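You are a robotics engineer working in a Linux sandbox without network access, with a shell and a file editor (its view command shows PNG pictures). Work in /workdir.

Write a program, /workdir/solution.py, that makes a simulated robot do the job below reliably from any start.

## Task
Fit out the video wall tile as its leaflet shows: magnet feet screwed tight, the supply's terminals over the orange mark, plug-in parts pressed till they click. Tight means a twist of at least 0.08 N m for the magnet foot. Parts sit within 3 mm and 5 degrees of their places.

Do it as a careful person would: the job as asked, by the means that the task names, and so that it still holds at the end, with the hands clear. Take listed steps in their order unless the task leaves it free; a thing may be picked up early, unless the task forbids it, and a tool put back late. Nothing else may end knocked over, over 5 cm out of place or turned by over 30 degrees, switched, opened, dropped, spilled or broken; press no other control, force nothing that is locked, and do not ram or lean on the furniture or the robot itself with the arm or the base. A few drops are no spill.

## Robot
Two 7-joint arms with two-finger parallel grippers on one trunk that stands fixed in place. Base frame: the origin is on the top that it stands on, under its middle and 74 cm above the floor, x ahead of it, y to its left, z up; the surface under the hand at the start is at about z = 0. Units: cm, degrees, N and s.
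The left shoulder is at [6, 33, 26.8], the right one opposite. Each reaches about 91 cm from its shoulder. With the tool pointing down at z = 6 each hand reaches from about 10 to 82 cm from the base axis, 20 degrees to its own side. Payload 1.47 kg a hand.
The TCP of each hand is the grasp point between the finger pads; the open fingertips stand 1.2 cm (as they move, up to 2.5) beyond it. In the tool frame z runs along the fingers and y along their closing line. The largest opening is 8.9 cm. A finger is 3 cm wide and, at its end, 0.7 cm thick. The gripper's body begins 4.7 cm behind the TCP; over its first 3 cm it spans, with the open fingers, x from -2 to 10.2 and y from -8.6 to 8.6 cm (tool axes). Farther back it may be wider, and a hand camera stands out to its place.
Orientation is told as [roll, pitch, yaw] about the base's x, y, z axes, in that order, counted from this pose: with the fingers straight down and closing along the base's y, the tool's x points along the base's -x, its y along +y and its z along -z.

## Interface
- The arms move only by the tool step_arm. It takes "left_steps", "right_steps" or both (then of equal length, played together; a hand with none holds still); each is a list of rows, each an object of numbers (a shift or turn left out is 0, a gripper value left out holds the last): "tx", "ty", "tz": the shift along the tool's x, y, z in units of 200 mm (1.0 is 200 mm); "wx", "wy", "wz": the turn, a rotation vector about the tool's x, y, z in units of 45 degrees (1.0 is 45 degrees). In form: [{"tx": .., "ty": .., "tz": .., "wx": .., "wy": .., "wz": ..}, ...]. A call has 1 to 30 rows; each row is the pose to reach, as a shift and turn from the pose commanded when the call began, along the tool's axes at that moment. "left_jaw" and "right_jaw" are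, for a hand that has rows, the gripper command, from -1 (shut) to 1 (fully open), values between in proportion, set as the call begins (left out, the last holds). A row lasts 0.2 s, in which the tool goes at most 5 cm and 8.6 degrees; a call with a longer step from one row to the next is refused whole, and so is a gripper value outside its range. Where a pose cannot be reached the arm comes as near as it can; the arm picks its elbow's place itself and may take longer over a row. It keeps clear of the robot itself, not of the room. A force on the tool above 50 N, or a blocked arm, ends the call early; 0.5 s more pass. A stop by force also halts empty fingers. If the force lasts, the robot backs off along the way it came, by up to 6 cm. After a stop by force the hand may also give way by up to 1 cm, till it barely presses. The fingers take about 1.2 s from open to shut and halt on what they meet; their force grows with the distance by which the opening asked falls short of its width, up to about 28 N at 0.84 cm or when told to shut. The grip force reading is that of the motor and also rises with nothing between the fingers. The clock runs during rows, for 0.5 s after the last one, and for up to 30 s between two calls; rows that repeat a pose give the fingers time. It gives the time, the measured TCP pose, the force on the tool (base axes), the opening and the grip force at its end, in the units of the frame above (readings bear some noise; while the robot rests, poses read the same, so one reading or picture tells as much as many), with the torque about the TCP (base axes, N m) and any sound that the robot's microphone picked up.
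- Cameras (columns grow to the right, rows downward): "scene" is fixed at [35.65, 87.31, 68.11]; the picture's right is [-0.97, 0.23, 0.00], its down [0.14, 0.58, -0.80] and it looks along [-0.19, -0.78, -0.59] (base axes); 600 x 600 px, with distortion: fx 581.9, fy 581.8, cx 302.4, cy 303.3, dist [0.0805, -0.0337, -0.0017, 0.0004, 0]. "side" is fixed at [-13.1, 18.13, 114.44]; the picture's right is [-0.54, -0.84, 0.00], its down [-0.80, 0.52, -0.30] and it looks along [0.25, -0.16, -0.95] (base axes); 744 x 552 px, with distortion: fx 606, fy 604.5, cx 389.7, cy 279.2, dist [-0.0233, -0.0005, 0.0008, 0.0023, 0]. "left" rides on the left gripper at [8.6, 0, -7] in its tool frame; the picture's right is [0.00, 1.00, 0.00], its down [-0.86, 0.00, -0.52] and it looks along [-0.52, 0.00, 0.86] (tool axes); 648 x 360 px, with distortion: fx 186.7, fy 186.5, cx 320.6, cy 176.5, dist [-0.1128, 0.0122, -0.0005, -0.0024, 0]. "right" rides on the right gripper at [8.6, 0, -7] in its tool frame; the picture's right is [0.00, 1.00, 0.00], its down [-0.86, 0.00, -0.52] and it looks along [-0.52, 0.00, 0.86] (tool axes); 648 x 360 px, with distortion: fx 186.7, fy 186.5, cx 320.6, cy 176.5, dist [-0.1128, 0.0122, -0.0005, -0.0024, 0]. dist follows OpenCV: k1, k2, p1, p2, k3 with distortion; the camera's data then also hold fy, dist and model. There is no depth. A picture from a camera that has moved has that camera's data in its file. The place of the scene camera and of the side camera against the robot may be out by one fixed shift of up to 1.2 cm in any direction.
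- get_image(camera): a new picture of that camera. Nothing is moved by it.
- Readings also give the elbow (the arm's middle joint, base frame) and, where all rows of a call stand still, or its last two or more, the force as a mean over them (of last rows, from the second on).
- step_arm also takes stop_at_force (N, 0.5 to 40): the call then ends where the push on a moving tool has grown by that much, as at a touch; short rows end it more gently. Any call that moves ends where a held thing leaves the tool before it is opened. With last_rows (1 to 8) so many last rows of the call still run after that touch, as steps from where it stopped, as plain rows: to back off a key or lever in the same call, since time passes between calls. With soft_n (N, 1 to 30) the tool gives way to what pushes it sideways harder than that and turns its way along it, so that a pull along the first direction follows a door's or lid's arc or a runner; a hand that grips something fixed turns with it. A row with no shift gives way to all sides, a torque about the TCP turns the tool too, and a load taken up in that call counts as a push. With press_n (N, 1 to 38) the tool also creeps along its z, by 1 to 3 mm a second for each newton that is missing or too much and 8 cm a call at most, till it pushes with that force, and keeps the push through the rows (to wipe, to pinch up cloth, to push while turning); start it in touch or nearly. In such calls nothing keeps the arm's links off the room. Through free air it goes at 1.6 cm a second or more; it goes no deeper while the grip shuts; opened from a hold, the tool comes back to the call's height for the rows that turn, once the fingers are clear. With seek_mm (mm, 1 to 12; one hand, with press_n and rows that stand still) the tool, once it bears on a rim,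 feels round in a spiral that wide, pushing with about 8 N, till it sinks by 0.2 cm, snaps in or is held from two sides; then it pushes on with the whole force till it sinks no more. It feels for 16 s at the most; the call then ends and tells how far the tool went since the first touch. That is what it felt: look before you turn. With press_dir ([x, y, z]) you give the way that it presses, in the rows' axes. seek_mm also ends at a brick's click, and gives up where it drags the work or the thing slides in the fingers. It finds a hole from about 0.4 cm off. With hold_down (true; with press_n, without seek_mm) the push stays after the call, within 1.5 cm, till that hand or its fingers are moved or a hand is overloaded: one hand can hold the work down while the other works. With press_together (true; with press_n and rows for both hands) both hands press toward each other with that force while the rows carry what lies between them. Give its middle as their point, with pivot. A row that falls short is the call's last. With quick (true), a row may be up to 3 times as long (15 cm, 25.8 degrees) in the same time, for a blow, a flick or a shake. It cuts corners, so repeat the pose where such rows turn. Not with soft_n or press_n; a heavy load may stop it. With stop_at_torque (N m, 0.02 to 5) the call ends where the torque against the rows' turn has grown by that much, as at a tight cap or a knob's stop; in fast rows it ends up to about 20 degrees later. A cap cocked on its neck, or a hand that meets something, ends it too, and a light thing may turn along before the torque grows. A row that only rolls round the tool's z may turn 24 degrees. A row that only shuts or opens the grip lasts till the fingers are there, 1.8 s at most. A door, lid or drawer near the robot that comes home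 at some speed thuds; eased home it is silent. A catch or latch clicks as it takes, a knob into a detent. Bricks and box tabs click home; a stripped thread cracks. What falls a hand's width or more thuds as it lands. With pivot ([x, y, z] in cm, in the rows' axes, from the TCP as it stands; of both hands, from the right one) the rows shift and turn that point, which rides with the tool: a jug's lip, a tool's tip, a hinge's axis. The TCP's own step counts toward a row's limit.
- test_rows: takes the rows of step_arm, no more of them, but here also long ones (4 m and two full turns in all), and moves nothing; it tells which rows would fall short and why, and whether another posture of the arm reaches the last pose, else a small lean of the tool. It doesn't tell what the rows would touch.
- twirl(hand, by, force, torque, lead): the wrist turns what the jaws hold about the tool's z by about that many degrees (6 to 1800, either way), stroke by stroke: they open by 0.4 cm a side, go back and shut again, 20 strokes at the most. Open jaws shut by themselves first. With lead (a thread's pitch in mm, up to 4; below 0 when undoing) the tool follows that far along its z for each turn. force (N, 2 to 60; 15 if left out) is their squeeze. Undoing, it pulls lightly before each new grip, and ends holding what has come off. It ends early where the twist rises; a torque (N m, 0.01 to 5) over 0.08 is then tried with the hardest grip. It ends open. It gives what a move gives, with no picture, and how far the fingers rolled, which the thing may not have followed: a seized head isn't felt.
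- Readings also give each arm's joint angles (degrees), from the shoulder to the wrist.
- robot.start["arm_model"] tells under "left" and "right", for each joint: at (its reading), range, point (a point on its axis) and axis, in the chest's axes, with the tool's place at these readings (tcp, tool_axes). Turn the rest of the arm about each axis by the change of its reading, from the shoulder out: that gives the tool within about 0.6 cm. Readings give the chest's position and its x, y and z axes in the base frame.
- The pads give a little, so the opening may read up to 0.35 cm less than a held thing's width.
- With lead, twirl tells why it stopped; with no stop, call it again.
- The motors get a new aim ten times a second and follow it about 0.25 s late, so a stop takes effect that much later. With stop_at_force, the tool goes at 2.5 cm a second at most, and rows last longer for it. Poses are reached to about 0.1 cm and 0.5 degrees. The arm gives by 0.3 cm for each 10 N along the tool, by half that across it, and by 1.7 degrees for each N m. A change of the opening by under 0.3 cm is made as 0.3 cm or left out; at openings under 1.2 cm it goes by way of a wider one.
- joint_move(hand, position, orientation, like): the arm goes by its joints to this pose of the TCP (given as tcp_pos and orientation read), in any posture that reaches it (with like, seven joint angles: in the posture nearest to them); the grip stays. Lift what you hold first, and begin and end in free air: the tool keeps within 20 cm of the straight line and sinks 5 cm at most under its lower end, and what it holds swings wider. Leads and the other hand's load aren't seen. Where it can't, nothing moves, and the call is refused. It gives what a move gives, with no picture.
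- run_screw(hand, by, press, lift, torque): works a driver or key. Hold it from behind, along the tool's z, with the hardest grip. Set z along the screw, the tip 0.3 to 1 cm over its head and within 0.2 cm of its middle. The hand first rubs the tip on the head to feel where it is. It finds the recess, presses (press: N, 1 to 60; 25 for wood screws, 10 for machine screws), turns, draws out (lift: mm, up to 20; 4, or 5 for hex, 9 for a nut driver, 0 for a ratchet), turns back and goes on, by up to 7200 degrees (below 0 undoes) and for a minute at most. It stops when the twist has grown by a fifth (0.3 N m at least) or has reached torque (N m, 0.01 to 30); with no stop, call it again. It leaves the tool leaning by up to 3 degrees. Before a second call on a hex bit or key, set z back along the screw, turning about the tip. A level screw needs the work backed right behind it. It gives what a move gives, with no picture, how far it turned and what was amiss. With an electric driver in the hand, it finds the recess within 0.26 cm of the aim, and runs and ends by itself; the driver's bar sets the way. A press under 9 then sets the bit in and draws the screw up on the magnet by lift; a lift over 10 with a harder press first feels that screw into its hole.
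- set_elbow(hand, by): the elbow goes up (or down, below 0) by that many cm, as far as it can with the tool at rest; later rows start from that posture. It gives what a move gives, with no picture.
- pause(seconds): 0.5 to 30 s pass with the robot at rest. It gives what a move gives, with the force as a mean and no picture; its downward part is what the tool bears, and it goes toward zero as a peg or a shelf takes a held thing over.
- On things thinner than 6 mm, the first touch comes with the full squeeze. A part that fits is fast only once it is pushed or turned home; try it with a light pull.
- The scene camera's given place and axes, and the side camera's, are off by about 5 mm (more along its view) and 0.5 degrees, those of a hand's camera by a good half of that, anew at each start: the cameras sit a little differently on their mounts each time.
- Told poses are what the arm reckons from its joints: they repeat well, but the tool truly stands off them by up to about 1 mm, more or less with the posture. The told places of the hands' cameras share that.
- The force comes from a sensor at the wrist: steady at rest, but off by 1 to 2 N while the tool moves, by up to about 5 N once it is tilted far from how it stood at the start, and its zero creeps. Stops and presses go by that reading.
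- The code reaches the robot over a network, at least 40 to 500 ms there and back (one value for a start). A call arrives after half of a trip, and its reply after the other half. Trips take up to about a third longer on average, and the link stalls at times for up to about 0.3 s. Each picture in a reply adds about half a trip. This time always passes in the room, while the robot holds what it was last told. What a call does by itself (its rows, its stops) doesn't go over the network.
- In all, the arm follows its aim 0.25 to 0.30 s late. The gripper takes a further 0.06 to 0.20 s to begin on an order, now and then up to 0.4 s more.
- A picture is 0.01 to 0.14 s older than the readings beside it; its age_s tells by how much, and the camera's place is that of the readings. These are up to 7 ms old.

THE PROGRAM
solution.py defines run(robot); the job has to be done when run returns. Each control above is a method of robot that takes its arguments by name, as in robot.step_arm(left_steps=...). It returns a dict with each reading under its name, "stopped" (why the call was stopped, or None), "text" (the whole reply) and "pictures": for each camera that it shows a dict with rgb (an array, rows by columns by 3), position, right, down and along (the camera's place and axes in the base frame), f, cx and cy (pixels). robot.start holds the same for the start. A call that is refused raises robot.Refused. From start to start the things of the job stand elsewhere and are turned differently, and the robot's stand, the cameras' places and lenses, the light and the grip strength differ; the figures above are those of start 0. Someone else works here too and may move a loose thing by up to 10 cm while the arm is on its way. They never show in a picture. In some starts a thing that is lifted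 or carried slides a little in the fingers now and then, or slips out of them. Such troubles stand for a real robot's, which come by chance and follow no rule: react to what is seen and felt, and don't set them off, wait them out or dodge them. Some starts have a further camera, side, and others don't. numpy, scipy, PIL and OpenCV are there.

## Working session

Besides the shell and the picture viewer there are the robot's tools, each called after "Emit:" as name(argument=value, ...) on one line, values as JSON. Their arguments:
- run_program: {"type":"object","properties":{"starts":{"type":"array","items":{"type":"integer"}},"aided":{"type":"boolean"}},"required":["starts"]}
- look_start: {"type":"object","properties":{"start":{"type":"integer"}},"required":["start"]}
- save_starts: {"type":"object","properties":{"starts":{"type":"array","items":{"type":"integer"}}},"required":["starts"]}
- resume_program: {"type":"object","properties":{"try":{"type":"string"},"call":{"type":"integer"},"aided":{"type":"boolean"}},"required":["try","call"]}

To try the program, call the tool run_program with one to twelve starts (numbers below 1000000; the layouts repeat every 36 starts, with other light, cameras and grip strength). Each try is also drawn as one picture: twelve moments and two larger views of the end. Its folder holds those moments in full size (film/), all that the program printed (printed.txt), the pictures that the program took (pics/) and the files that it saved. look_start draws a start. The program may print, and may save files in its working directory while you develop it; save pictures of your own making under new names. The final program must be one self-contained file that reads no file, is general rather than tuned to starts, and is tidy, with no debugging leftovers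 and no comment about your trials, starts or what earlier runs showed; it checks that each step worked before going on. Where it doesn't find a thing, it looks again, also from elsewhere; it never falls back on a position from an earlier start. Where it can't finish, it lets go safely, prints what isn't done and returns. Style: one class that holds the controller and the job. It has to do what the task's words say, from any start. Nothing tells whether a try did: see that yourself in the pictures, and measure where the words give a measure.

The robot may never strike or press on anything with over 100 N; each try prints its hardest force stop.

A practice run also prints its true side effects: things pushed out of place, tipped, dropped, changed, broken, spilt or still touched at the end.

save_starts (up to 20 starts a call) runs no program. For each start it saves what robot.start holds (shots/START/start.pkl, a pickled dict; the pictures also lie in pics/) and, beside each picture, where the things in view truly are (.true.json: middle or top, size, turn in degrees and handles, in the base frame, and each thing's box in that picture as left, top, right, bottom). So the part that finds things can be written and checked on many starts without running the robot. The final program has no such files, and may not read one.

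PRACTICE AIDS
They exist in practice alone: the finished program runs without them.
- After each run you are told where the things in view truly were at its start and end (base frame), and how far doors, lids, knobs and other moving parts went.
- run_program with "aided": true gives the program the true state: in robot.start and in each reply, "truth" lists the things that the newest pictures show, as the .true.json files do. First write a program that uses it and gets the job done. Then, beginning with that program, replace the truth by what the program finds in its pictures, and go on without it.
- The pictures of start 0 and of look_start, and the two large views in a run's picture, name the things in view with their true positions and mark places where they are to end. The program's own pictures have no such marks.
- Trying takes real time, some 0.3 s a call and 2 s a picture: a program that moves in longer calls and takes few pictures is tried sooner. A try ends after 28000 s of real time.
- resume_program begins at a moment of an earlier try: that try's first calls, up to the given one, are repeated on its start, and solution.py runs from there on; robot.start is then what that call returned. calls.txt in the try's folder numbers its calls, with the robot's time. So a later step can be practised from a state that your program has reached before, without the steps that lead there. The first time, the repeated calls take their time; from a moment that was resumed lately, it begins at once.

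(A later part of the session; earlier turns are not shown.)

```bash
cd /workdir; cat src/k_fit.py src/l_job.py
```

```text
    # ------------------------------------------------------------------ fitting

    def nudge(self, hand, shift):
        """Shifts the pose that a hand is told to keep; under load the hand itself goes less far."""
        step = np.array(shift) @ self.tool(hand)[:3, :3] / 20
        return self.call("step_arm", **{hand + "_steps": [dict(zip(("tx", "ty", "tz"), map(float, step)))]})

    def touch(self, hand, goal, high, low):
        """Feels downward from one height over a tool pose to another; gives where from that pose the tool stopped."""
        under = goal[2, 3] + high - self.tool(hand)[2, 3]
        if under > 0:
            self.nudge(hand, (0, 0, under + 0.2))
        self.glide(hand, pose((0, 0, high + 0.15)) @ goal, 1)
        self.glide(hand, pose((0, 0, high)) @ goal, 1)
        self.unloaded = self.force(hand)
        self.glide(hand, pose((0, 0, low)) @ goal, 0.1, stop_at_force=3)
        return self.tool(hand)[:3, 3] - goal[:3, 3]

    def push(self, hand, most, lowest=0.0, firm=0.8):
        """Pushes down ever harder till something clicks or the tool is down at a height.

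        The tool gives way to the sides, and is drawn back to where it began the more the firmer it is to be.
        """
        start = self.tool(hand)[:3, 3]
        for _ in range(int(most / 1.5)):
            felt, place = self.force(hand) - self.unloaded, self.tool(hand)[:3, 3]
            if self.clicked() or felt[2] > most - 1 or place[2] < lowest:
                break
            aside = 0.022 * felt + firm * (start - place)
            if self.nudge(hand, (*aside[:2], -np.clip(0.03 * (most - felt[2]), 0.05, 0.2)))["stopped"]:
                break
        self.note("push", felt, self.sounds, self.tool(hand)[2, 3] - lowest, (place - start)[:2], _) if most > 15 else None

    def clicked(self):
        return "snap" in self.sounds

    def ease_off(self, hand):
        self.nudge(hand, (self.force(hand) - self.unloaded) * (0.015, 0.015, 0.035))

    def sight(self, hand, seat):
        """Measures the held part and its socket in one picture.

        Gives the tool's pose with the part on its seat, and the line of sight, along which the picture tells little.
        """
        part, view = self.held[hand], self.see(hand)
        held = view.tool @ part.in_hand
        ray = unit(carry(held, part.body.middle) - view.camera[:3, 3])
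        across = axes(np.cross(view.tool[:3, 1], ray), ray)
        (place, level_fit), (turned, turned_fit) = (
            align(part.body, held, [view], (0.15, 0.02, 0, 0, turn, 0), across, (6, 4, 3, 2, 1.5)) for turn in (0, 4))
        self.note("in hand", ((carry(place, part.body.middle) - carry(held, part.body.middle)) @ across)[:2],
                  Rotation.from_matrix(turned[:3, :3] @ held[:3, :3].T).as_rotvec(degrees=True) @ across[:, 1], level_fit, turned_fit)
        if gap(turned, held)[1] > 11 + self.setbacks and turned_fit > level_fit:
            part.in_hand, part.centred = inv(view.tool) @ turned, False
            raise Setback("it has turned in the fingers")
        part.in_hand = inv(view.tool) @ place
        view.screens += [(thing.body, thing.place) for thing in self.fitted] + [(part.body, place)]
        tile = align(TILE, self.tile, [view], (0.15, 0.15, 0.05, 0.1, 0.1, 0.3))[0]
        socket = around(TILE, seat[:3, 3], part.body.radius + 1.8)
        tile = align(socket, tile, [view], (0.1, 0.1, 0, 0, 0, 0), reaches=(3, 2, 1.5))[0]
        spot = pose((tile @ seat)[:3, 3], (self.tile @ seat)[:3, :3])
        return min(spot @ part.kind.turns @ inv(part.in_hand), key=lambda tool: gap(tool, view.tool)[1]), ray

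    def enter(self, hand, seated, ray):
        """Touches the socket's rim to learn how low the part hangs, then probes till it sinks in or the socket yields."""
        made = self.held[hand].kind
        lower = self.touch(hand, seated @ pose((0, 0.45, 0)), made.rim + 0.9, made.rim - 0.6)[2] - made.rim
        self.note("rim", lower)
        if abs(lower) > 0.6 and not self.clicked():
            raise Setback("it does not meet its socket")
        seated = pose(lower * ray / ray[2]) @ seated
        spots = np.array(list(itertools.product(np.arange(-20, 21) / 50, np.arange(-12, 13) / 50, [0])))
        chances = np.exp(-np.linalg.norm(spots / (0.12, 0.07, 1), axis=1))
        spots = spots @ seated[:3, :3].T * (1, 1, 0)
        depth = 0.15 if made.joint == "screwed" else 0.3
        for _ in range(14):
            if self.clicked():
                return self.tool(hand)
            aim = spots[chances.argmax()]
            touched = self.touch(hand, pose(aim) @ seated, made.rim + 0.3, -0.1)[2]
            if touched > made.rim + 0.35 and not self.clicked():
                raise Setback("it has slid in the fingers")
            if made.joint != "screwed" and touched > made.rim - depth:
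                self.push(hand, 11, firm=0)
            reached = self.tool(hand)[:3, 3] - seated[:3, 3]
            self.note("probe", aim @ seated[:3, :2], reached @ seated[:3, :2], made.rim - touched, made.rim - reached[2])
            if reached[2] < made.rim - depth or touched - reached[2] > 0.1:
                return pose(reached * (1, 1, 0)) @ seated
            self.ease_off(hand)
            for tried, width in ((reached, 0.08), (aim, 0.03)):
                chances *= 1 - 0.97 * np.exp(-(np.linalg.norm((spots - tried)[:, :2], axis=1) / width) ** 4)
        raise Setback("it does not go into its socket")

    def screw(self, hand):
        """Turns a foot till it is tight; tells whether it is, and whether it went in all the way in this go."""
        part, self.held[hand], start, turned = self.held[hand], None, self.tool(hand), 0
        while True:
            reply = self.call("twirl", hand=hand, by=750, force=15, torque=0.12, lead=0.7)
            turned += reply.get("fingers rolled", 0)
            if reply["stopped"] or not reply.get("fingers rolled") or turned > 3500:
                break
            self.glide(hand, pose(start[:3, 3] - (0, 0, 0.07 * min(turned / 360, 6)), self.tool(hand)[:3, :3]), 0.2)
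        self.note("turned", turned, reply["stopped"], self.sounds)
        self.held[hand], part.tight = part, "twist" in (reply["stopped"] or "")
        return part.tight and turned > 1500

    def drive(self, hand, seat, seated, opening):
        """Screws or pushes a part into the socket that it has entered and lets go; tells whether it is surely fast."""
        part = self.held[hand]
        if part.kind.joint == "screwed":
            fast = part.centred and self.screw(hand)
        else:
            self.push(hand, 38 if part.kind.joint == "plugged" else 24, seated[2, 3] - 0.15)
            fast = self.clicked()
            self.ease_off(hand)
        self.note("at", self.tool(hand)[:3, 3] - seated[:3, 3])
        part.closing = self.tool(hand)[:3, 1]
        self.let_go(hand, self.tile @ seat, opening)
        return fast

    def press_home(self, part):
        """Feels with the shut fingertips how far a part stands above its seat, and presses on it if it does.

        Gives the height that is left: 0 once the part is home, None if it is not in its socket.
        """
        top, height = 9 - cast(part.body, (0, 0, 9), np.array([(0, 0, 8)]))[1][0], None
        for may_press in (part.kind.joint != "screwed", True, False):
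            way = min(self.approaches(part, part.place, grasps("press", 0, (0, 0, top - 0.15))), default=None,
                      key=lambda way: way.cost + max(85 - way.joints[3], 0) / 10 + 4 * self.failures_near(way.hand, way.joints)
                      + np.abs(way.joints - self.joints(way.hand)).max() / 60)
            if way is None:
                break
            hand, home = way.hand, part.place @ way.pose
            self.set_jaws(hand, 0)
            self.reach(way, part.place)
            height = self.touch(hand, home, part.kind.rim + 0.6, -0.4)[2]
            self.note("top", hand, height)
            proud = 0.17 < height < part.kind.rim + 0.3
            if proud and may_press:
                self.push(hand, 46 if part.kind.joint == "plugged" else 25, home[2, 3] - 0.3)
                self.ease_off(hand)
            self.glide(hand, home @ HOVER, 1.5)
            if abs(height) <= 0.17 or self.clicked():
                return 0
            if not (proud and may_press):
                return height if proud else None
            self.failed[hand].append(way.joints)
        return height

    def secure(self, part, seat):
        """Brings home a part that stands in a seat: by its top, or with a fresh grip across the last, which rights it.

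        If neither helps, the part is taken out again.
        """
        for last in (False, False, True):
            height = self.press_home(part)
            if height == 0 and getattr(part, "tight", part.kind.joint != "screwed"):
                return
            self.upset.append(part.kind.name)
            ways = self.approaches(part, part.place, [grasp for grasp in part.kind.grasps if grasp.use == "fit"])
            if height is None or not ways:
                raise Setback("it is not in its seat")
            way = min(ways, key=lambda way: way.cost + 8 * abs((part.place @ way.pose)[:3, 1] @ getattr(part, "closing", Z)))
            self.set_jaws(way.hand, way.opening)
            self.reach(way, part.place)
            seated, part.place = part.place @ way.pose, pose((0, 0, height)) @ part.place
            self.grasp(way.hand, part, way.grasp, inv(way.pose))
            if last:
                self.lift(way.hand)
                raise Setback("it does not go home")
            if self.drive(way.hand, seat, seated, way.opening):
                return

    def insert(self, hand, seat):
        """Brings a held part into the mouth of its socket; gives the tool's pose for it when seated, and room to let go."""
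        screwed, sense = self.held[hand].kind.joint == "screwed", np.sign(self.arms[hand].axes[6, 2])
        way = min(self.ways_down(hand, self.tile @ seat), default=None,
                  key=lambda way: way.cost + screwed * max(sense * way.joints[6], 0) / 80)
        if way is None:
            raise Setback("it cannot be fitted as it is held")
        self.reach(way, self.tile @ seat)
        self.failed[hand].append(way.joints)
        self.glide(hand, pose((0, 0, 3.5)) @ self.tile @ seat @ way.pose)
        self.sounds = ""
        seated = self.enter(hand, *self.sight(hand, seat))
        self.failed[hand].pop()
        return seated, way.opening

    def install(self, hand, seat):
        """Sets a held part into a seat and makes sure that it is fast there. A foot is tried from several sides."""
        part = self.held[hand]
        for again in (part.kind.joint == "screwed",) * 3 + (False,):
            try:
                seated, opening = self.insert(hand, seat)
                break
            except Setback as setback:
                if not (again and self.held[hand]):
                    raise
                self.log(f"{part.kind.name}: {setback}")
                self.back_off(hand)
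        if not self.drive(hand, seat, seated, opening):
            self.secure(part, seat)
        self.tick_off(part, seat)

    # ------------------------------------------------------------------ the job

    def free_seats(self, made):
        return [seat for seat in made.seats if all(thing.seat is not seat for thing in self.fitted)]

    def tick_off(self, part, seat):
        part.seat, self.setbacks, self.failed = seat, 0, {hand: [] for hand in HANDS}
        self.fitted.append(part)
        self.loose = [thing for thing in self.loose if thing is not part and self.free_seats(thing.kind)]
        self.log(part.kind.name, "fitted")

    def move_aside(self, thing):
        """Lays a part down on the open table."""
        part = self.examine(thing)
        plan = self.plan(part, aside=True)
        if plan is None:
            raise Setback(f"the {part.kind.name} cannot be moved aside")
        self.take(part, plan.way)
        self.put_down(plan.way.hand, [plan.relay])

    def free_tight_spot(self, made):
        """Moves a part that would be hard to get at once the earlier ones stand on the tile; tells if there was one."""
        earlier = itertools.takewhile(lambda other: other is not made, PARTS)
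        besides = [Record(body=other.body, place=self.tile @ seat) for other in earlier for seat in other.seats]
        for thing in self.loose:
            if thing.kind is made and np.abs(carry(inv(self.tile), middle(thing))).max() < 26:
                now, later = (min((way.cost for way in self.approaches(thing, thing.place, made.grasps, HANDS, more)),
                                  default=99) for more in ([], besides))
                if later > now + 3:
                    self.note("tight", now, later)
                    self.move_aside(thing)
                    return True
        return False

    def make_room(self, part):
        """Leaves a part that cannot be taken till last, moves a neighbour away, or else pushes it into the open."""
        near = [thing for thing in self.others(part) if thing.kind.joint != "screwed"
                and box_distances(carry(part.place, part.body.points), blocks_of([thing])).min() < 3]
        if self.setbacks < len(self.free_seats(part.kind)) - 1:
            part.like = 0.52
        elif near and self.setbacks % 3 < 2:
            self.move_aside(near[self.setbacks % len(near)])
        else:
            self.shove(part)
        raise Setback("the fingers had no room to take it")

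    def advance(self, made):
        """Fits a part of a kind to one of its free seats, or else does what has to come first."""
        found = [thing for thing in self.loose if thing.kind is made and thing.like > 0]
        if not found or self.setbacks % 6 == 5:
            self.upset.append(made.name)
            self.survey(np.vstack([SPOTS, (-3, 0)]) + self.random.uniform(-7, 7, (len(SPOTS) + 1, 2)), made)
            raise Setback("the table had to be searched again")
        part = self.examine(max(found, key=lambda thing: thing.like))
        for seat, turn in itertools.product(self.free_seats(made), made.turns):
            distance, angle = gap(part.place, self.tile @ seat @ turn)
            if distance < 0.9 and angle < 15:
                part.place, self.sounds = self.tile @ seat, ""
                self.secure(part, seat)
                return self.tick_off(part, seat)
        plan, rest = self.plan(part), part.rest
        if plan is None or self.setbacks % 6 == 4 and plan.way.cost > 6:
            return self.make_room(part)
        self.take(part, plan.way)
        if plan.relay is not None:
            return self.put_down(plan.way.hand, [plan.relay])
        if plan.fit.hand != plan.way.hand:
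            self.hand_over(plan.way.hand, plan.fit)
            if made.body.radius > 3.5 and any(rest is fallen for fallen in made.fallen):
                return self.put_down(plan.fit.hand)
        self.install(plan.fit.hand, plan.seat)

    def back_off(self, hand):
        """Draws a hand back from what it is near."""
        back = self.tool(hand) @ pose((0, 0, -5))
        now, then = self.clearance(hand, np.vstack([self.joints(hand), self.inverse(hand, back, [self.joints(hand)])[0]]),
                                   self.obstacles())
        if self.held[hand] and back[2, 2] < -0.65 and now < 1.5:
            self.lift(hand)
        elif now < min(1.5, then):
            self.glide(hand, back, 0.5, stop_at_force=12)

    def recover(self):
        """Frees the hands, and lays down what they hold."""
        for hand in sorted(HANDS, key=lambda hand: bool(self.held[hand])):
            self.back_off(hand)
        for hand in HANDS:
            if self.held[hand]:
                self.put_down(hand)

    def persist(self, step, made, done, tries):
        """Repeats a step for a kind of part till it is done, and begins anew after each setback."""
        self.setbacks = 0
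        for _ in range(2 * tries * len(made.seats)):
            try:
                self.recover()
                if done(step(made)):
                    return True
            except (Setback, self.robot.Refused) as setback:
                self.log(f"{made.name}: {setback}")
                self.setbacks += 1
            if self.setbacks >= tries:
                break
        return False

    def withdraw(self):
        """Leaves the hands empty and clear of the work."""
        for _ in range(3):
            try:
                self.recover()
                break
            except (Setback, self.robot.Refused) as setback:
                self.log(setback)
        for hand in HANDS:
            if self.held[hand]:
                self.glide(hand, pose((0, 0, -14)) @ self.tool(hand), 0.5, stop_at_force=4)
                self.let_go(hand, self.tool(hand), self.width(hand) + PLAY[0])
            self.go(hand, self.homes[hand][0])

    def run(self):
        try:
            self.find_tile()
            self.survey(SPOTS)
            for made in PARTS:
                self.persist(self.free_tight_spot, made, lambda moved: not moved, 4)
            for made in PARTS:
                if not self.persist(self.advance, made, lambda _: not self.free_seats(made), 30):
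                    raise Setback(f"gave up on the {made.name}")
        except (Setback, self.robot.Refused) as setback:
            self.log(setback)
        self.withdraw()
        missing = [f"{made.name} ({len(self.free_seats(made))})" for made in PARTS if self.free_seats(made)]
        self.log("not fitted: " + ", ".join(missing) if missing else "the tile is fitted out")


def run(robot):
    TileFitter(robot).run()
```

```bash
cd /workdir; cat dev.py job.py job3.py build.py; cat ll.sh sb.sh; cat vt.py | head -60
```

```text
import pickle,io,time as _time
REG=[o for k in PARTS+HOLDERS for o in [k,k.body,*k.rests,*k.fallen,*[r.body for r in k.rests+k.fallen],*k.seats,*k.grasps]]
IDS={id(o):i+1 for i,o in enumerate(REG)}
np.set_printoptions(precision=2,suppress=True,linewidth=170)
class Dev(TileFitter):
    def __init__(s,robot):
        s.pics=[]; s.np=0; super().__init__(robot)
    def snap(s,cam,tag=''):
        r=s.robot.get_image(camera=cam); p=r['pictures'][cam]
        s.dump_pics(); s.np+=1; s.pics.append(dict(p,tag=tag,cam=cam,truth=r.get('truth'),rd={k:v for k,v in s.state.items() if k not in('pictures','truth')}))
        return p
    tag=''
    def log(s,*w):
        with open('log.txt','a') as f: print(f"[{s.state['time']:.0f}]",*w,file=f)
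    def note(s,*w):
        s.log(*[np.round(x,2) if isinstance(x,(float,np.floating,tuple)) else x for x in w])
    def take_picture(s,h):
        import sys
        f=sys._getframe(2); tag=f.f_code.co_name
        if tag=='look_at': tag=f.f_back.f_code.co_name
        s.call('pause',seconds=.5); p=s.snap(h,tag)
        s.pics[-1].update(mount=s.cameras[h].mount,gain=s.cameras[h].gain,tile=s.tile,leaflet=s.leaflet,held={a:(b.kind.name,b.in_hand) for a,b in s.held.items() if b},fitted=[(t.kind.name,t.place) for t in s.fitted],holders=[(t.kind.name,t.place) for t in s.holders])
        s.log('pic',s.np-1,tag,h[0])
        for a,b in s.held.items():
            T=[t for t in s.pics[-1]['truth'] or [] if b and t['name']==b.kind.name]
            if T:
                E=s.tool(a)@b.in_hand; c=carry(E,b.body.middle); t=min(T,key=lambda t:np.linalg.norm(t['centre']-c))
                s.note('TRUE',a,(t['centre']-c)@s.tool(a)[:3,:3],'tilt',t['tilt'],np.degrees(np.arccos(min(1,E[2,2]))))
        return p['rgb']
    verbose=False
    def call(s,name,**a):
        try: r=super().call(name,**a)
        except Setback:
            s.log('  LOST in',name,[s.tool(h)[:3,3] for h in HANDS],s.state['stopped'],s.state.get('heard')); raise
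        extra={k:v for k,v in r.items() if not k.startswith(('left_','right_','chest','stop')) and 'joints allow' not in k and 'head pan' not in k and k not in('time','text','pictures','truth')}
        if r['stopped'] and 'as was asked' not in r['stopped'] and name!='twirl' or s.verbose or set(extra)-{'fingers rolled','strokes'} and extra.get('heard')!='snap':
            h=a.get('hand') or ('left' if 'left_steps' in a else 'right')
            s.log('  >',name,h[0],*[f'{k}={v}' for k,v in a.items() if not k.endswith('steps') and k not in('hand','like','position','orientation')],'tcp',s.tool(h)[:3,3],'F',s.force(h),'mean',r.get(h+'_mean force'),'M',np.array(r[h+'_moment']),'w',s.width(h),'|',(r['stopped'] or '').split('; the commanded')[0].replace('the force on the tool ',''),extra or '')
        return r
    states=[]
    def keep(s,tag):
        f=io.BytesIO(); P=pickle.Pickler(f); P.persistent_id=lambda o:IDS.get(id(o))
        for t in s.loose+s.fitted+s.holders+[b for b in s.held.values() if b]: t.view=None
        P.dump({k:getattr(s,k) for k in('tile','leaflet','holders','loose','fitted','held','upset','phantoms','failed','setbacks')}|{'cameras':{h:Record(**{**vars(c),'frames':[c.frames[0][:1,:1]]*8 if c.frames else [],'table':[]}) for h,c in s.cameras.items()}})
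        s.states.append((s.state['time'],tag,f.getvalue()))
    def restore(s,run):
        L=pickle.load(open(f'/workdir/runs/{run}/states.pkl','rb')); t,tag,b=min(L,key=lambda e:abs(e[0]-s.state['time']))
        U=pickle.Unpickler(io.BytesIO(b)); U.persistent_load=lambda i:REG[i-1]; C=s.cameras; vars(s).update(U.load()); [setattr(s.cameras[h],'optics',C[h].optics) for h in HANDS]; s.log('restored',t,tag)
    def advance(s,made):
        s.keep('advance'); s.log('--',made.name); return super().advance(made)
    def install(s,h,seat):
        s.held[h].seat=seat; s.keep('install'); return super().install(h,seat)
    def dump(s):
        pickle.dump(s.states,open('states.pkl','wb')); s.dump_pics()
    def dump_pics(s):
        with open('pics.pkl','ab') as f:
            for p in s.pics: pickle.dump(dict(p,rgb=cv2.imencode('.png',p['rgb'])[1]),f)
        s.pics=[]
    def goto(s,h,T,margin=0):
        q,ok=s.postures(h,T)
        c=s.clearance(h,q,s.obstacles())[0]
        if not ok[0] or c<margin: raise RuntimeError(('skip',h,T[:3,3],ok,c,q))
        r=s.travel(h,q[0],T)
        if not r: raise RuntimeError(('travel failed',h,T[:3,3]))
        return r
def down(x,y,z,yaw=0,pitch=0): return pose((x,y,z),rot('z',yaw)@rot('y',pitch)@DOWN)
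def run(robot):
    s=Dev(robot)
    try: s.run()
    except Exception:
        import traceback; s.log(traceback.format_exc()); print('EXC')
    finally:
        s.dump(); print('fitted',len(s.fitted),'t',s.state['time'])
class Stress(Dev):
    """drops parts on their way, as a slip would"""
    KINDS=range(0,1); DROPS=2; LIMIT=12
    def __init__(s,robot):
        super().__init__(robot); s.R=np.random.default_rng(int(abs(s.state['left_tcp_pos'][0]*1000+s.cameras['left'].optics['focal'][0]*100))); s.due=s.DROPS; s.armed=False; s.sunk=0
    def drop(s,h):
        part=s.held[h]; s.due-=1; s.armed=False
        if part.kind.joint=='screwed' and s.R.random()<.4 and s.tool(h)[2,2]<-.9:
            T=s.tool(h)@pose(turn=rot('x',s.R.choice([-40,40])))
            q,ok=s.inverse(h,T,[s.joints(h)])
            if ok[0] and s.clearance(h,q,s.obstacles())[0]>1: s.glide(h,T)
        P=s.tool(h)@part.in_hand; c=carry(P,part.body.middle); s.held[h]=None
        s.set_jaws(h,part.width+1); s.call('pause',seconds=1.5); s.snap(h,'drop')
        T=[t for t in s.pics[-1]['truth'] or [] if t['name']==part.kind.name and not any(np.linalg.norm(middle(f)-t['centre'])<.9 for f in s.fitted+[x for x in s.others(part) if x.like>.56])]
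        t=min(T,key=lambda t:np.linalg.norm((t['centre']-c)[:2]),default=None)
        s.note('DROP',part.kind.name,c.round(1),'tilt',round(np.degrees(np.arccos(P[2,2].clip(-1,1)))),'->',t and (t['centre'],t['tilt']).__str__(),'TILE' if t and np.abs(carry(inv(s.tile),t['centre'])[:2]).max()<12.6 else '')
        s.lose(part,s.tool(h)[:3,3])
        if t and t['centre'][2]<.3: s.loose.remove(part); s.skip(part.kind,'SUNK')
        raise Setback('dropped')
    def skip(s,made,why):
        s.log(why,made.name); s.fitted.append(Record(kind=made,body=made.body,place=pose((0,0,-300)),seat=s.free_seats(made)[0])); s.due=s.DROPS; s.setbacks=0
    def hop(s,h,*a,**k):
        r=super().hop(h,*a,**k)
        if s.held[h] and not s.held[OTHER[h]] and s.due>0 and s.tool(h)[0,3]>8 and s.R.random()<.35: s.drop(h)
        return r
    def sight(s,h,seat):
        if s.due>0: s.drop(h)
        return super().sight(h,seat)
    def tick_off(s,p,seat): s.due=s.DROPS if p.kind.joint=='screwed' else 1; return super().tick_off(p,seat)
    def screw(s,h):
        part,s.held[h]=s.held[h],None; r=s.call('twirl',hand=h,by=400,force=15,torque=.12,lead=.7); s.held[h]=part; part.tight=True
        s.note('turned',r.get('fingers rolled'),r['stopped']); return not r['stopped']
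    def run(s):
        s.find_tile(); s.survey(SPOTS)
        for i in s.KINDS:
            made=PARTS[i]; s.due=s.DROPS
            while s.free_seats(made):
                if not s.persist(s.advance,made,lambda _:not s.free_seats(made),s.LIMIT):
                    s.skip(made,'GAVEUP')
                    if i==1: s.skip(PARTS[2],'SKIPPED')
        s.withdraw()
def run(robot):
    s=Stress(robot)
    try: s.run()
    except Exception:
        import traceback; s.log(traceback.format_exc()); print('EXC')
    finally:
        s.dump()
import sys,glob
src=''.join(open(f).read() for f in sorted(glob.glob('/workdir/src/*.py')))
open('/workdir/core.py','w').write(src)
if len(sys.argv)>1: src+='\n'+open('/workdir/dev.py').read()+'\n'+open(sys.argv[1]).read()
open('/workdir/solution.py','w').write(src)
compile(src,'solution.py','exec')
#!/bin/bash
# compact log: ll.sh run start t0 t1
./lg.sh $1 $2 $3 $4 | grep -v "\] -- \|TRUE\|in hand\|\] rim\|\] probe\|\] meet\|refused\|no travel\|dropped\| at \[" | sed 's/it is not where it was thought to be/NT/; s/the table had to be searched again/SURVEY/; s/the fingers did not get hold of it/nohold/; s/the fingers have no room to take it or to push it/NOPUSH/; s/the fingers had no room to take it/noroom/; s/no camera gets a view of it/noview/; s/it is no longer where it was/gone/; s/^\[[0-9]*\] [a-z ]*: //; s/measured \([0-9]\) \(\[[^]]*\]\) \[\([0-9.]*\)[^]]*\]/m\1\2\3/; s/TILTED /T/; s/ \(0\|90\|180\)\.0$//; s/\(\.[0-9]\)[0-9]\([] ]\)/\1\2/g; s/mean None //' | cut -c1-120 | tr '\n' '|' | cut -c1-${CAP:-1100}; echo
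#!/bin/bash
# setbacks only
for s in ${@:2}; do echo "== $s"; ./lg.sh $1 $s | grep -v "\] -- \|TRUE\|in hand\|measured\| at \[\|\] take \|\] rim\|\] probe\|\] turned\|\] seated\|\] meet\|\] push.*snap\| fitted$" | sed 's/it is not where it was thought to be/notthere/; s/none was known, so the table was searched again/SURVEY/; s/the fingers did not get hold of it/nohold/; s/it slipped out of the fingers/SLIP/; s/the arm cannot come down there/nodown/; s/no camera gets a view of it/noview/; s/locating //; s/carrying //; s/power //; s/receiving //; s/mean None //' | grep -v "refused\|no travel" | cut -c1-130 | awk '{k=$0; sub(/^\[[0-9]*\] /,"",k); if(k==p){n++} else {if(n)printf " x%d",n+1; printf "\n%s",$0; n=0}; p=k} END{if(n)printf " x%d",n+1; print ""}' | awk 'NF{ if(length(l)+length($0)<190) l=l" | "$0; else {print l; l=$0}} END{print l}' | head -c ${CAP:-1500}; echo; done
"""dev helpers for vision tests"""
import pickle,sys,glob,time,os
os.system('cd /workdir && python3 -c "import glob;open(\'core.py\',\'w\').write(\'\'.join(open(f).read() for f in sorted(glob.glob(\'src/*.py\'))))"')
from core import *
import core
from mont import mont
np.set_printoptions(precision=2,suppress=True,linewidth=170)
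NOM=pose((8.65,0,-7.1),axes((0,1,0),(-.5175,0,.8557)))
def toolof(rd,h): return pose(rd[h+'_tcp_pos'],Rotation.from_euler('xyz',rd[h+'_orientation'],degrees=True).as_matrix()@DOWN)
def mkview(p,mount=NOM,gain=1.,rd=None,h=None):
    rd=rd or p['rd']; h=h or p['cam']; T=toolof(rd,h)
    rgb=cv2.GaussianBlur(np.float32(p['rgb']),(0,0),.5)*np.float32(gain)
    return Record(rgb=p['rgb'],tones=tone(rgb),camera=T@mount,tool=T,hand=h,width=rd[h+'_width'],focal=np.array([p['f'],p['fy']]),centre=np.array([p['cx'],p['cy']]),lens=p['dist'],size=np.array([648,360]),screens=[(gripper_shape(rd[h+'_width']),T)],balls=np.zeros((0,4)))
def overlay(view,body,place,n=400,reach=2,half=None,edges=True,at=None):
    uv=project(view,carry(place,body.corners)); c=(uv.min(0)+uv.max(0))/2 if at is None else np.array(at); half=half or (uv.max(0)-uv.min(0)).max()/2+6
    k=n/(2*half); M=np.array([[-k,0,n/2+k*c[0]],[0,-k,n/2+k*c[1]]])
    im=cv2.warpAffine(view.rgb[:,:,::-1],M,(n,n),flags=cv2.INTER_CUBIC); im=((im/255)**.75*290).clip(0,255).astype(np.uint8)
    e=find_edges(view,body,place,reach) if edges else None
    if e:
        px=project(view,carry(place,e.points)); q=px+e.across*e.offset[:,None]
        for a,b,t in zip(px@M[:,:2].T+M[:,2],q@M[:,:2].T+M[:,2],e.trust):
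            cv2.circle(im,tuple(np.int32(a*16)),20,(255,0,255),-1,cv2.LINE_AA,4)
            if t>.3: cv2.line(im,tuple(np.int32(a*16)),tuple(np.int32(b*16)),(0,255,0),1,cv2.LINE_AA,4)
    return im
def load(r):
    f=open(glob.glob(f'/workdir/runs/{r}/pics.pkl')[0],'rb'); L=[]
    while f.peek(1):
        p=pickle.load(f); L+=p if isinstance(p,list) else [dict(p,rgb=cv2.imdecode(p['rgb'],1))]
    return L
def label(im,t): cv2.putText(im,str(t),(3,14),0,.45,(0,255,255),1,cv2.LINE_AA); return im
def vec(T): return np.r_[T[:3,3],Rotation.from_matrix(T[:3,:3]).as_rotvec(degrees=True)]
from scipy.optimize import least_squares
from scipy.spatial import cKDTree
def bundle(build,x0,sig,obs,reaches=(3,2,1.5,1.5),names=None):
    """build(x)->dict of bodies ; obs(x)->list of (bodykey, place, view). Gauss-Newton on x with prior sig"""
    x=np.array(x0,float); sig=np.array(sig,float)
    for reach in reaches:
        B=build(x); O=obs(x); E=[]
        for k,T,v in O:
            e=find_edges(v,B[k],T,reach)
            if e:
                key=np.c_[B[k].points,B[k].owners]; e.idx=cKDTree(key).query(np.c_[e.points,e.owners])[1]
            E.append(e)
        def res(x,B2=None):
            B2=B2 or build(x)
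            if any(len(B2[k].points)!=len(B[k].points) for k in B): return None
            return np.concatenate([(project(v,carry(T,B2[k].points[e.idx]))*e.across).sum(1)-e.goal for (k,T,v),e in zip(obs(x),E) if e])
        r=res(x); J=[]
        for i in range(len(x)):
            for h in(1e-3,-1e-3):
                d=np.zeros(len(x));d[i]=h; r2=res(x+d)
                if r2 is not None: J.append((r2-r)/h); break
            else: J.append(0*r)
        J=np.array(J).T; w0=np.concatenate([e.trust*e.length for e in E if e])
        for sp in(.6*reach,.4*reach,.3*reach,.3*reach,.3*reach):
            W=J.T*w0/(1+(r/sp)**2); d=-np.linalg.solve(W@J+np.diag(1/sig**2),W@r+(x-x0)/sig**2); x=x+d; r=r+J@d
    print('median res',np.median(abs(r[w0>0])).round(3),'support',np.average(abs(r)<1,weights=w0).round(2))
    return x
def revw(v,mount): return Record(**{**vars(v),'camera':v.tool@mount})
def tw(x): return twist(np.r_[x[:3],np.radians(x[3:6])])
```

```bash
cd /workdir; for d in runs/03[3-9]_start* runs/040_start*; do [ -f $d/log.txt ] && { n=$(grep -c "LOST" $d/log.txt); t=$(grep -c "\] take " $d/log.txt); echo "$d takes $t lost $n: $(grep -A1 "LOST" $d/log.txt | grep -v '^--' | sed 's/array//g; s/it slipped out of the fingers//' | tr '\n' ' ' | cut -c1-10)"; }; done | awk '$5!="0:"' | head -30; grep -h -A1 "LOST" runs/035_start*/log.txt | grep -v '^--' | sed 's/array//g; s/: it slipped out of the fingers//; s/the held thing left.*;/HL/' | paste - - | cut -c1-210 | head -30
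```

```text
runs/035_start38 takes 10 lost 3: [116]   LO
runs/035_start81 takes 45 lost 5: [1610]   L
runs/035_start99 takes 9 lost 2: [1166]   L
[116]   LOST in joint_move [([ 23.07, -62.38,  38.78]), ([51.51, 14.24, 12.13])] stopped (left hand): HL the commanded pose is now the measured one None	[116] magnet foot
[174]   LOST in joint_move [([ 23.06, -62.41,  38.78]), ([13.41, -4.01,  9.82])] stopped (left hand): HL the commanded pose is now the measured one None	[174] magnet foot
[781]   LOST in joint_move [([-32.72, -49.37,  38.82]), ([ 16.51, -11.33,  10.68])] stopped (left hand): HL the commanded pose is now the measured one None	[781] magnet foot
[1610]   LOST in joint_move [([ 31.43, -56.27,  12.2 ]), ([22.98, 62.37, 38.77])] stopped (right hand): HL the commanded pose is now the measured one None	[1610] hub board
[2461]   LOST in joint_move [([ 22.94, -62.41,  38.74]), ([24.06, -5.81, 10.03])] None None	[2461] locating pin
[2742]   LOST in joint_move [([ 23.09, -62.4 ,  38.78]), ([51.08,  0.28, 11.29])] stopped (left hand): HL the commanded pose is now the measured one None	[2742] carrying handle
[2843]   LOST in step_arm [([59.95,  2.16,  9.71]), ([22.97, 62.41, 38.83])] stopped in row 8 (right hand): HL the commanded pose is now the measured one None	[2843] carrying handle
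[3013]   LOST in joint_move [([-32.65, -49.44,  38.79]), ([ 31.1 , -14.62,  13.81])] None thud	[3013] carrying handle
[1166]   LOST in joint_move [([41.33, -6.12, 13.16]), ([23.08, 62.48, 38.77])] stopped (right hand): HL the commanded pose is now the measured one None	[1166] receiving card
[1289]   LOST in joint_move [([ 34.59, -20.21,  13.49]), ([22.99, 62.43, 38.79])] stopped (right hand): HL the commanded pose is now the measured one thud	[1289] receiving card
```

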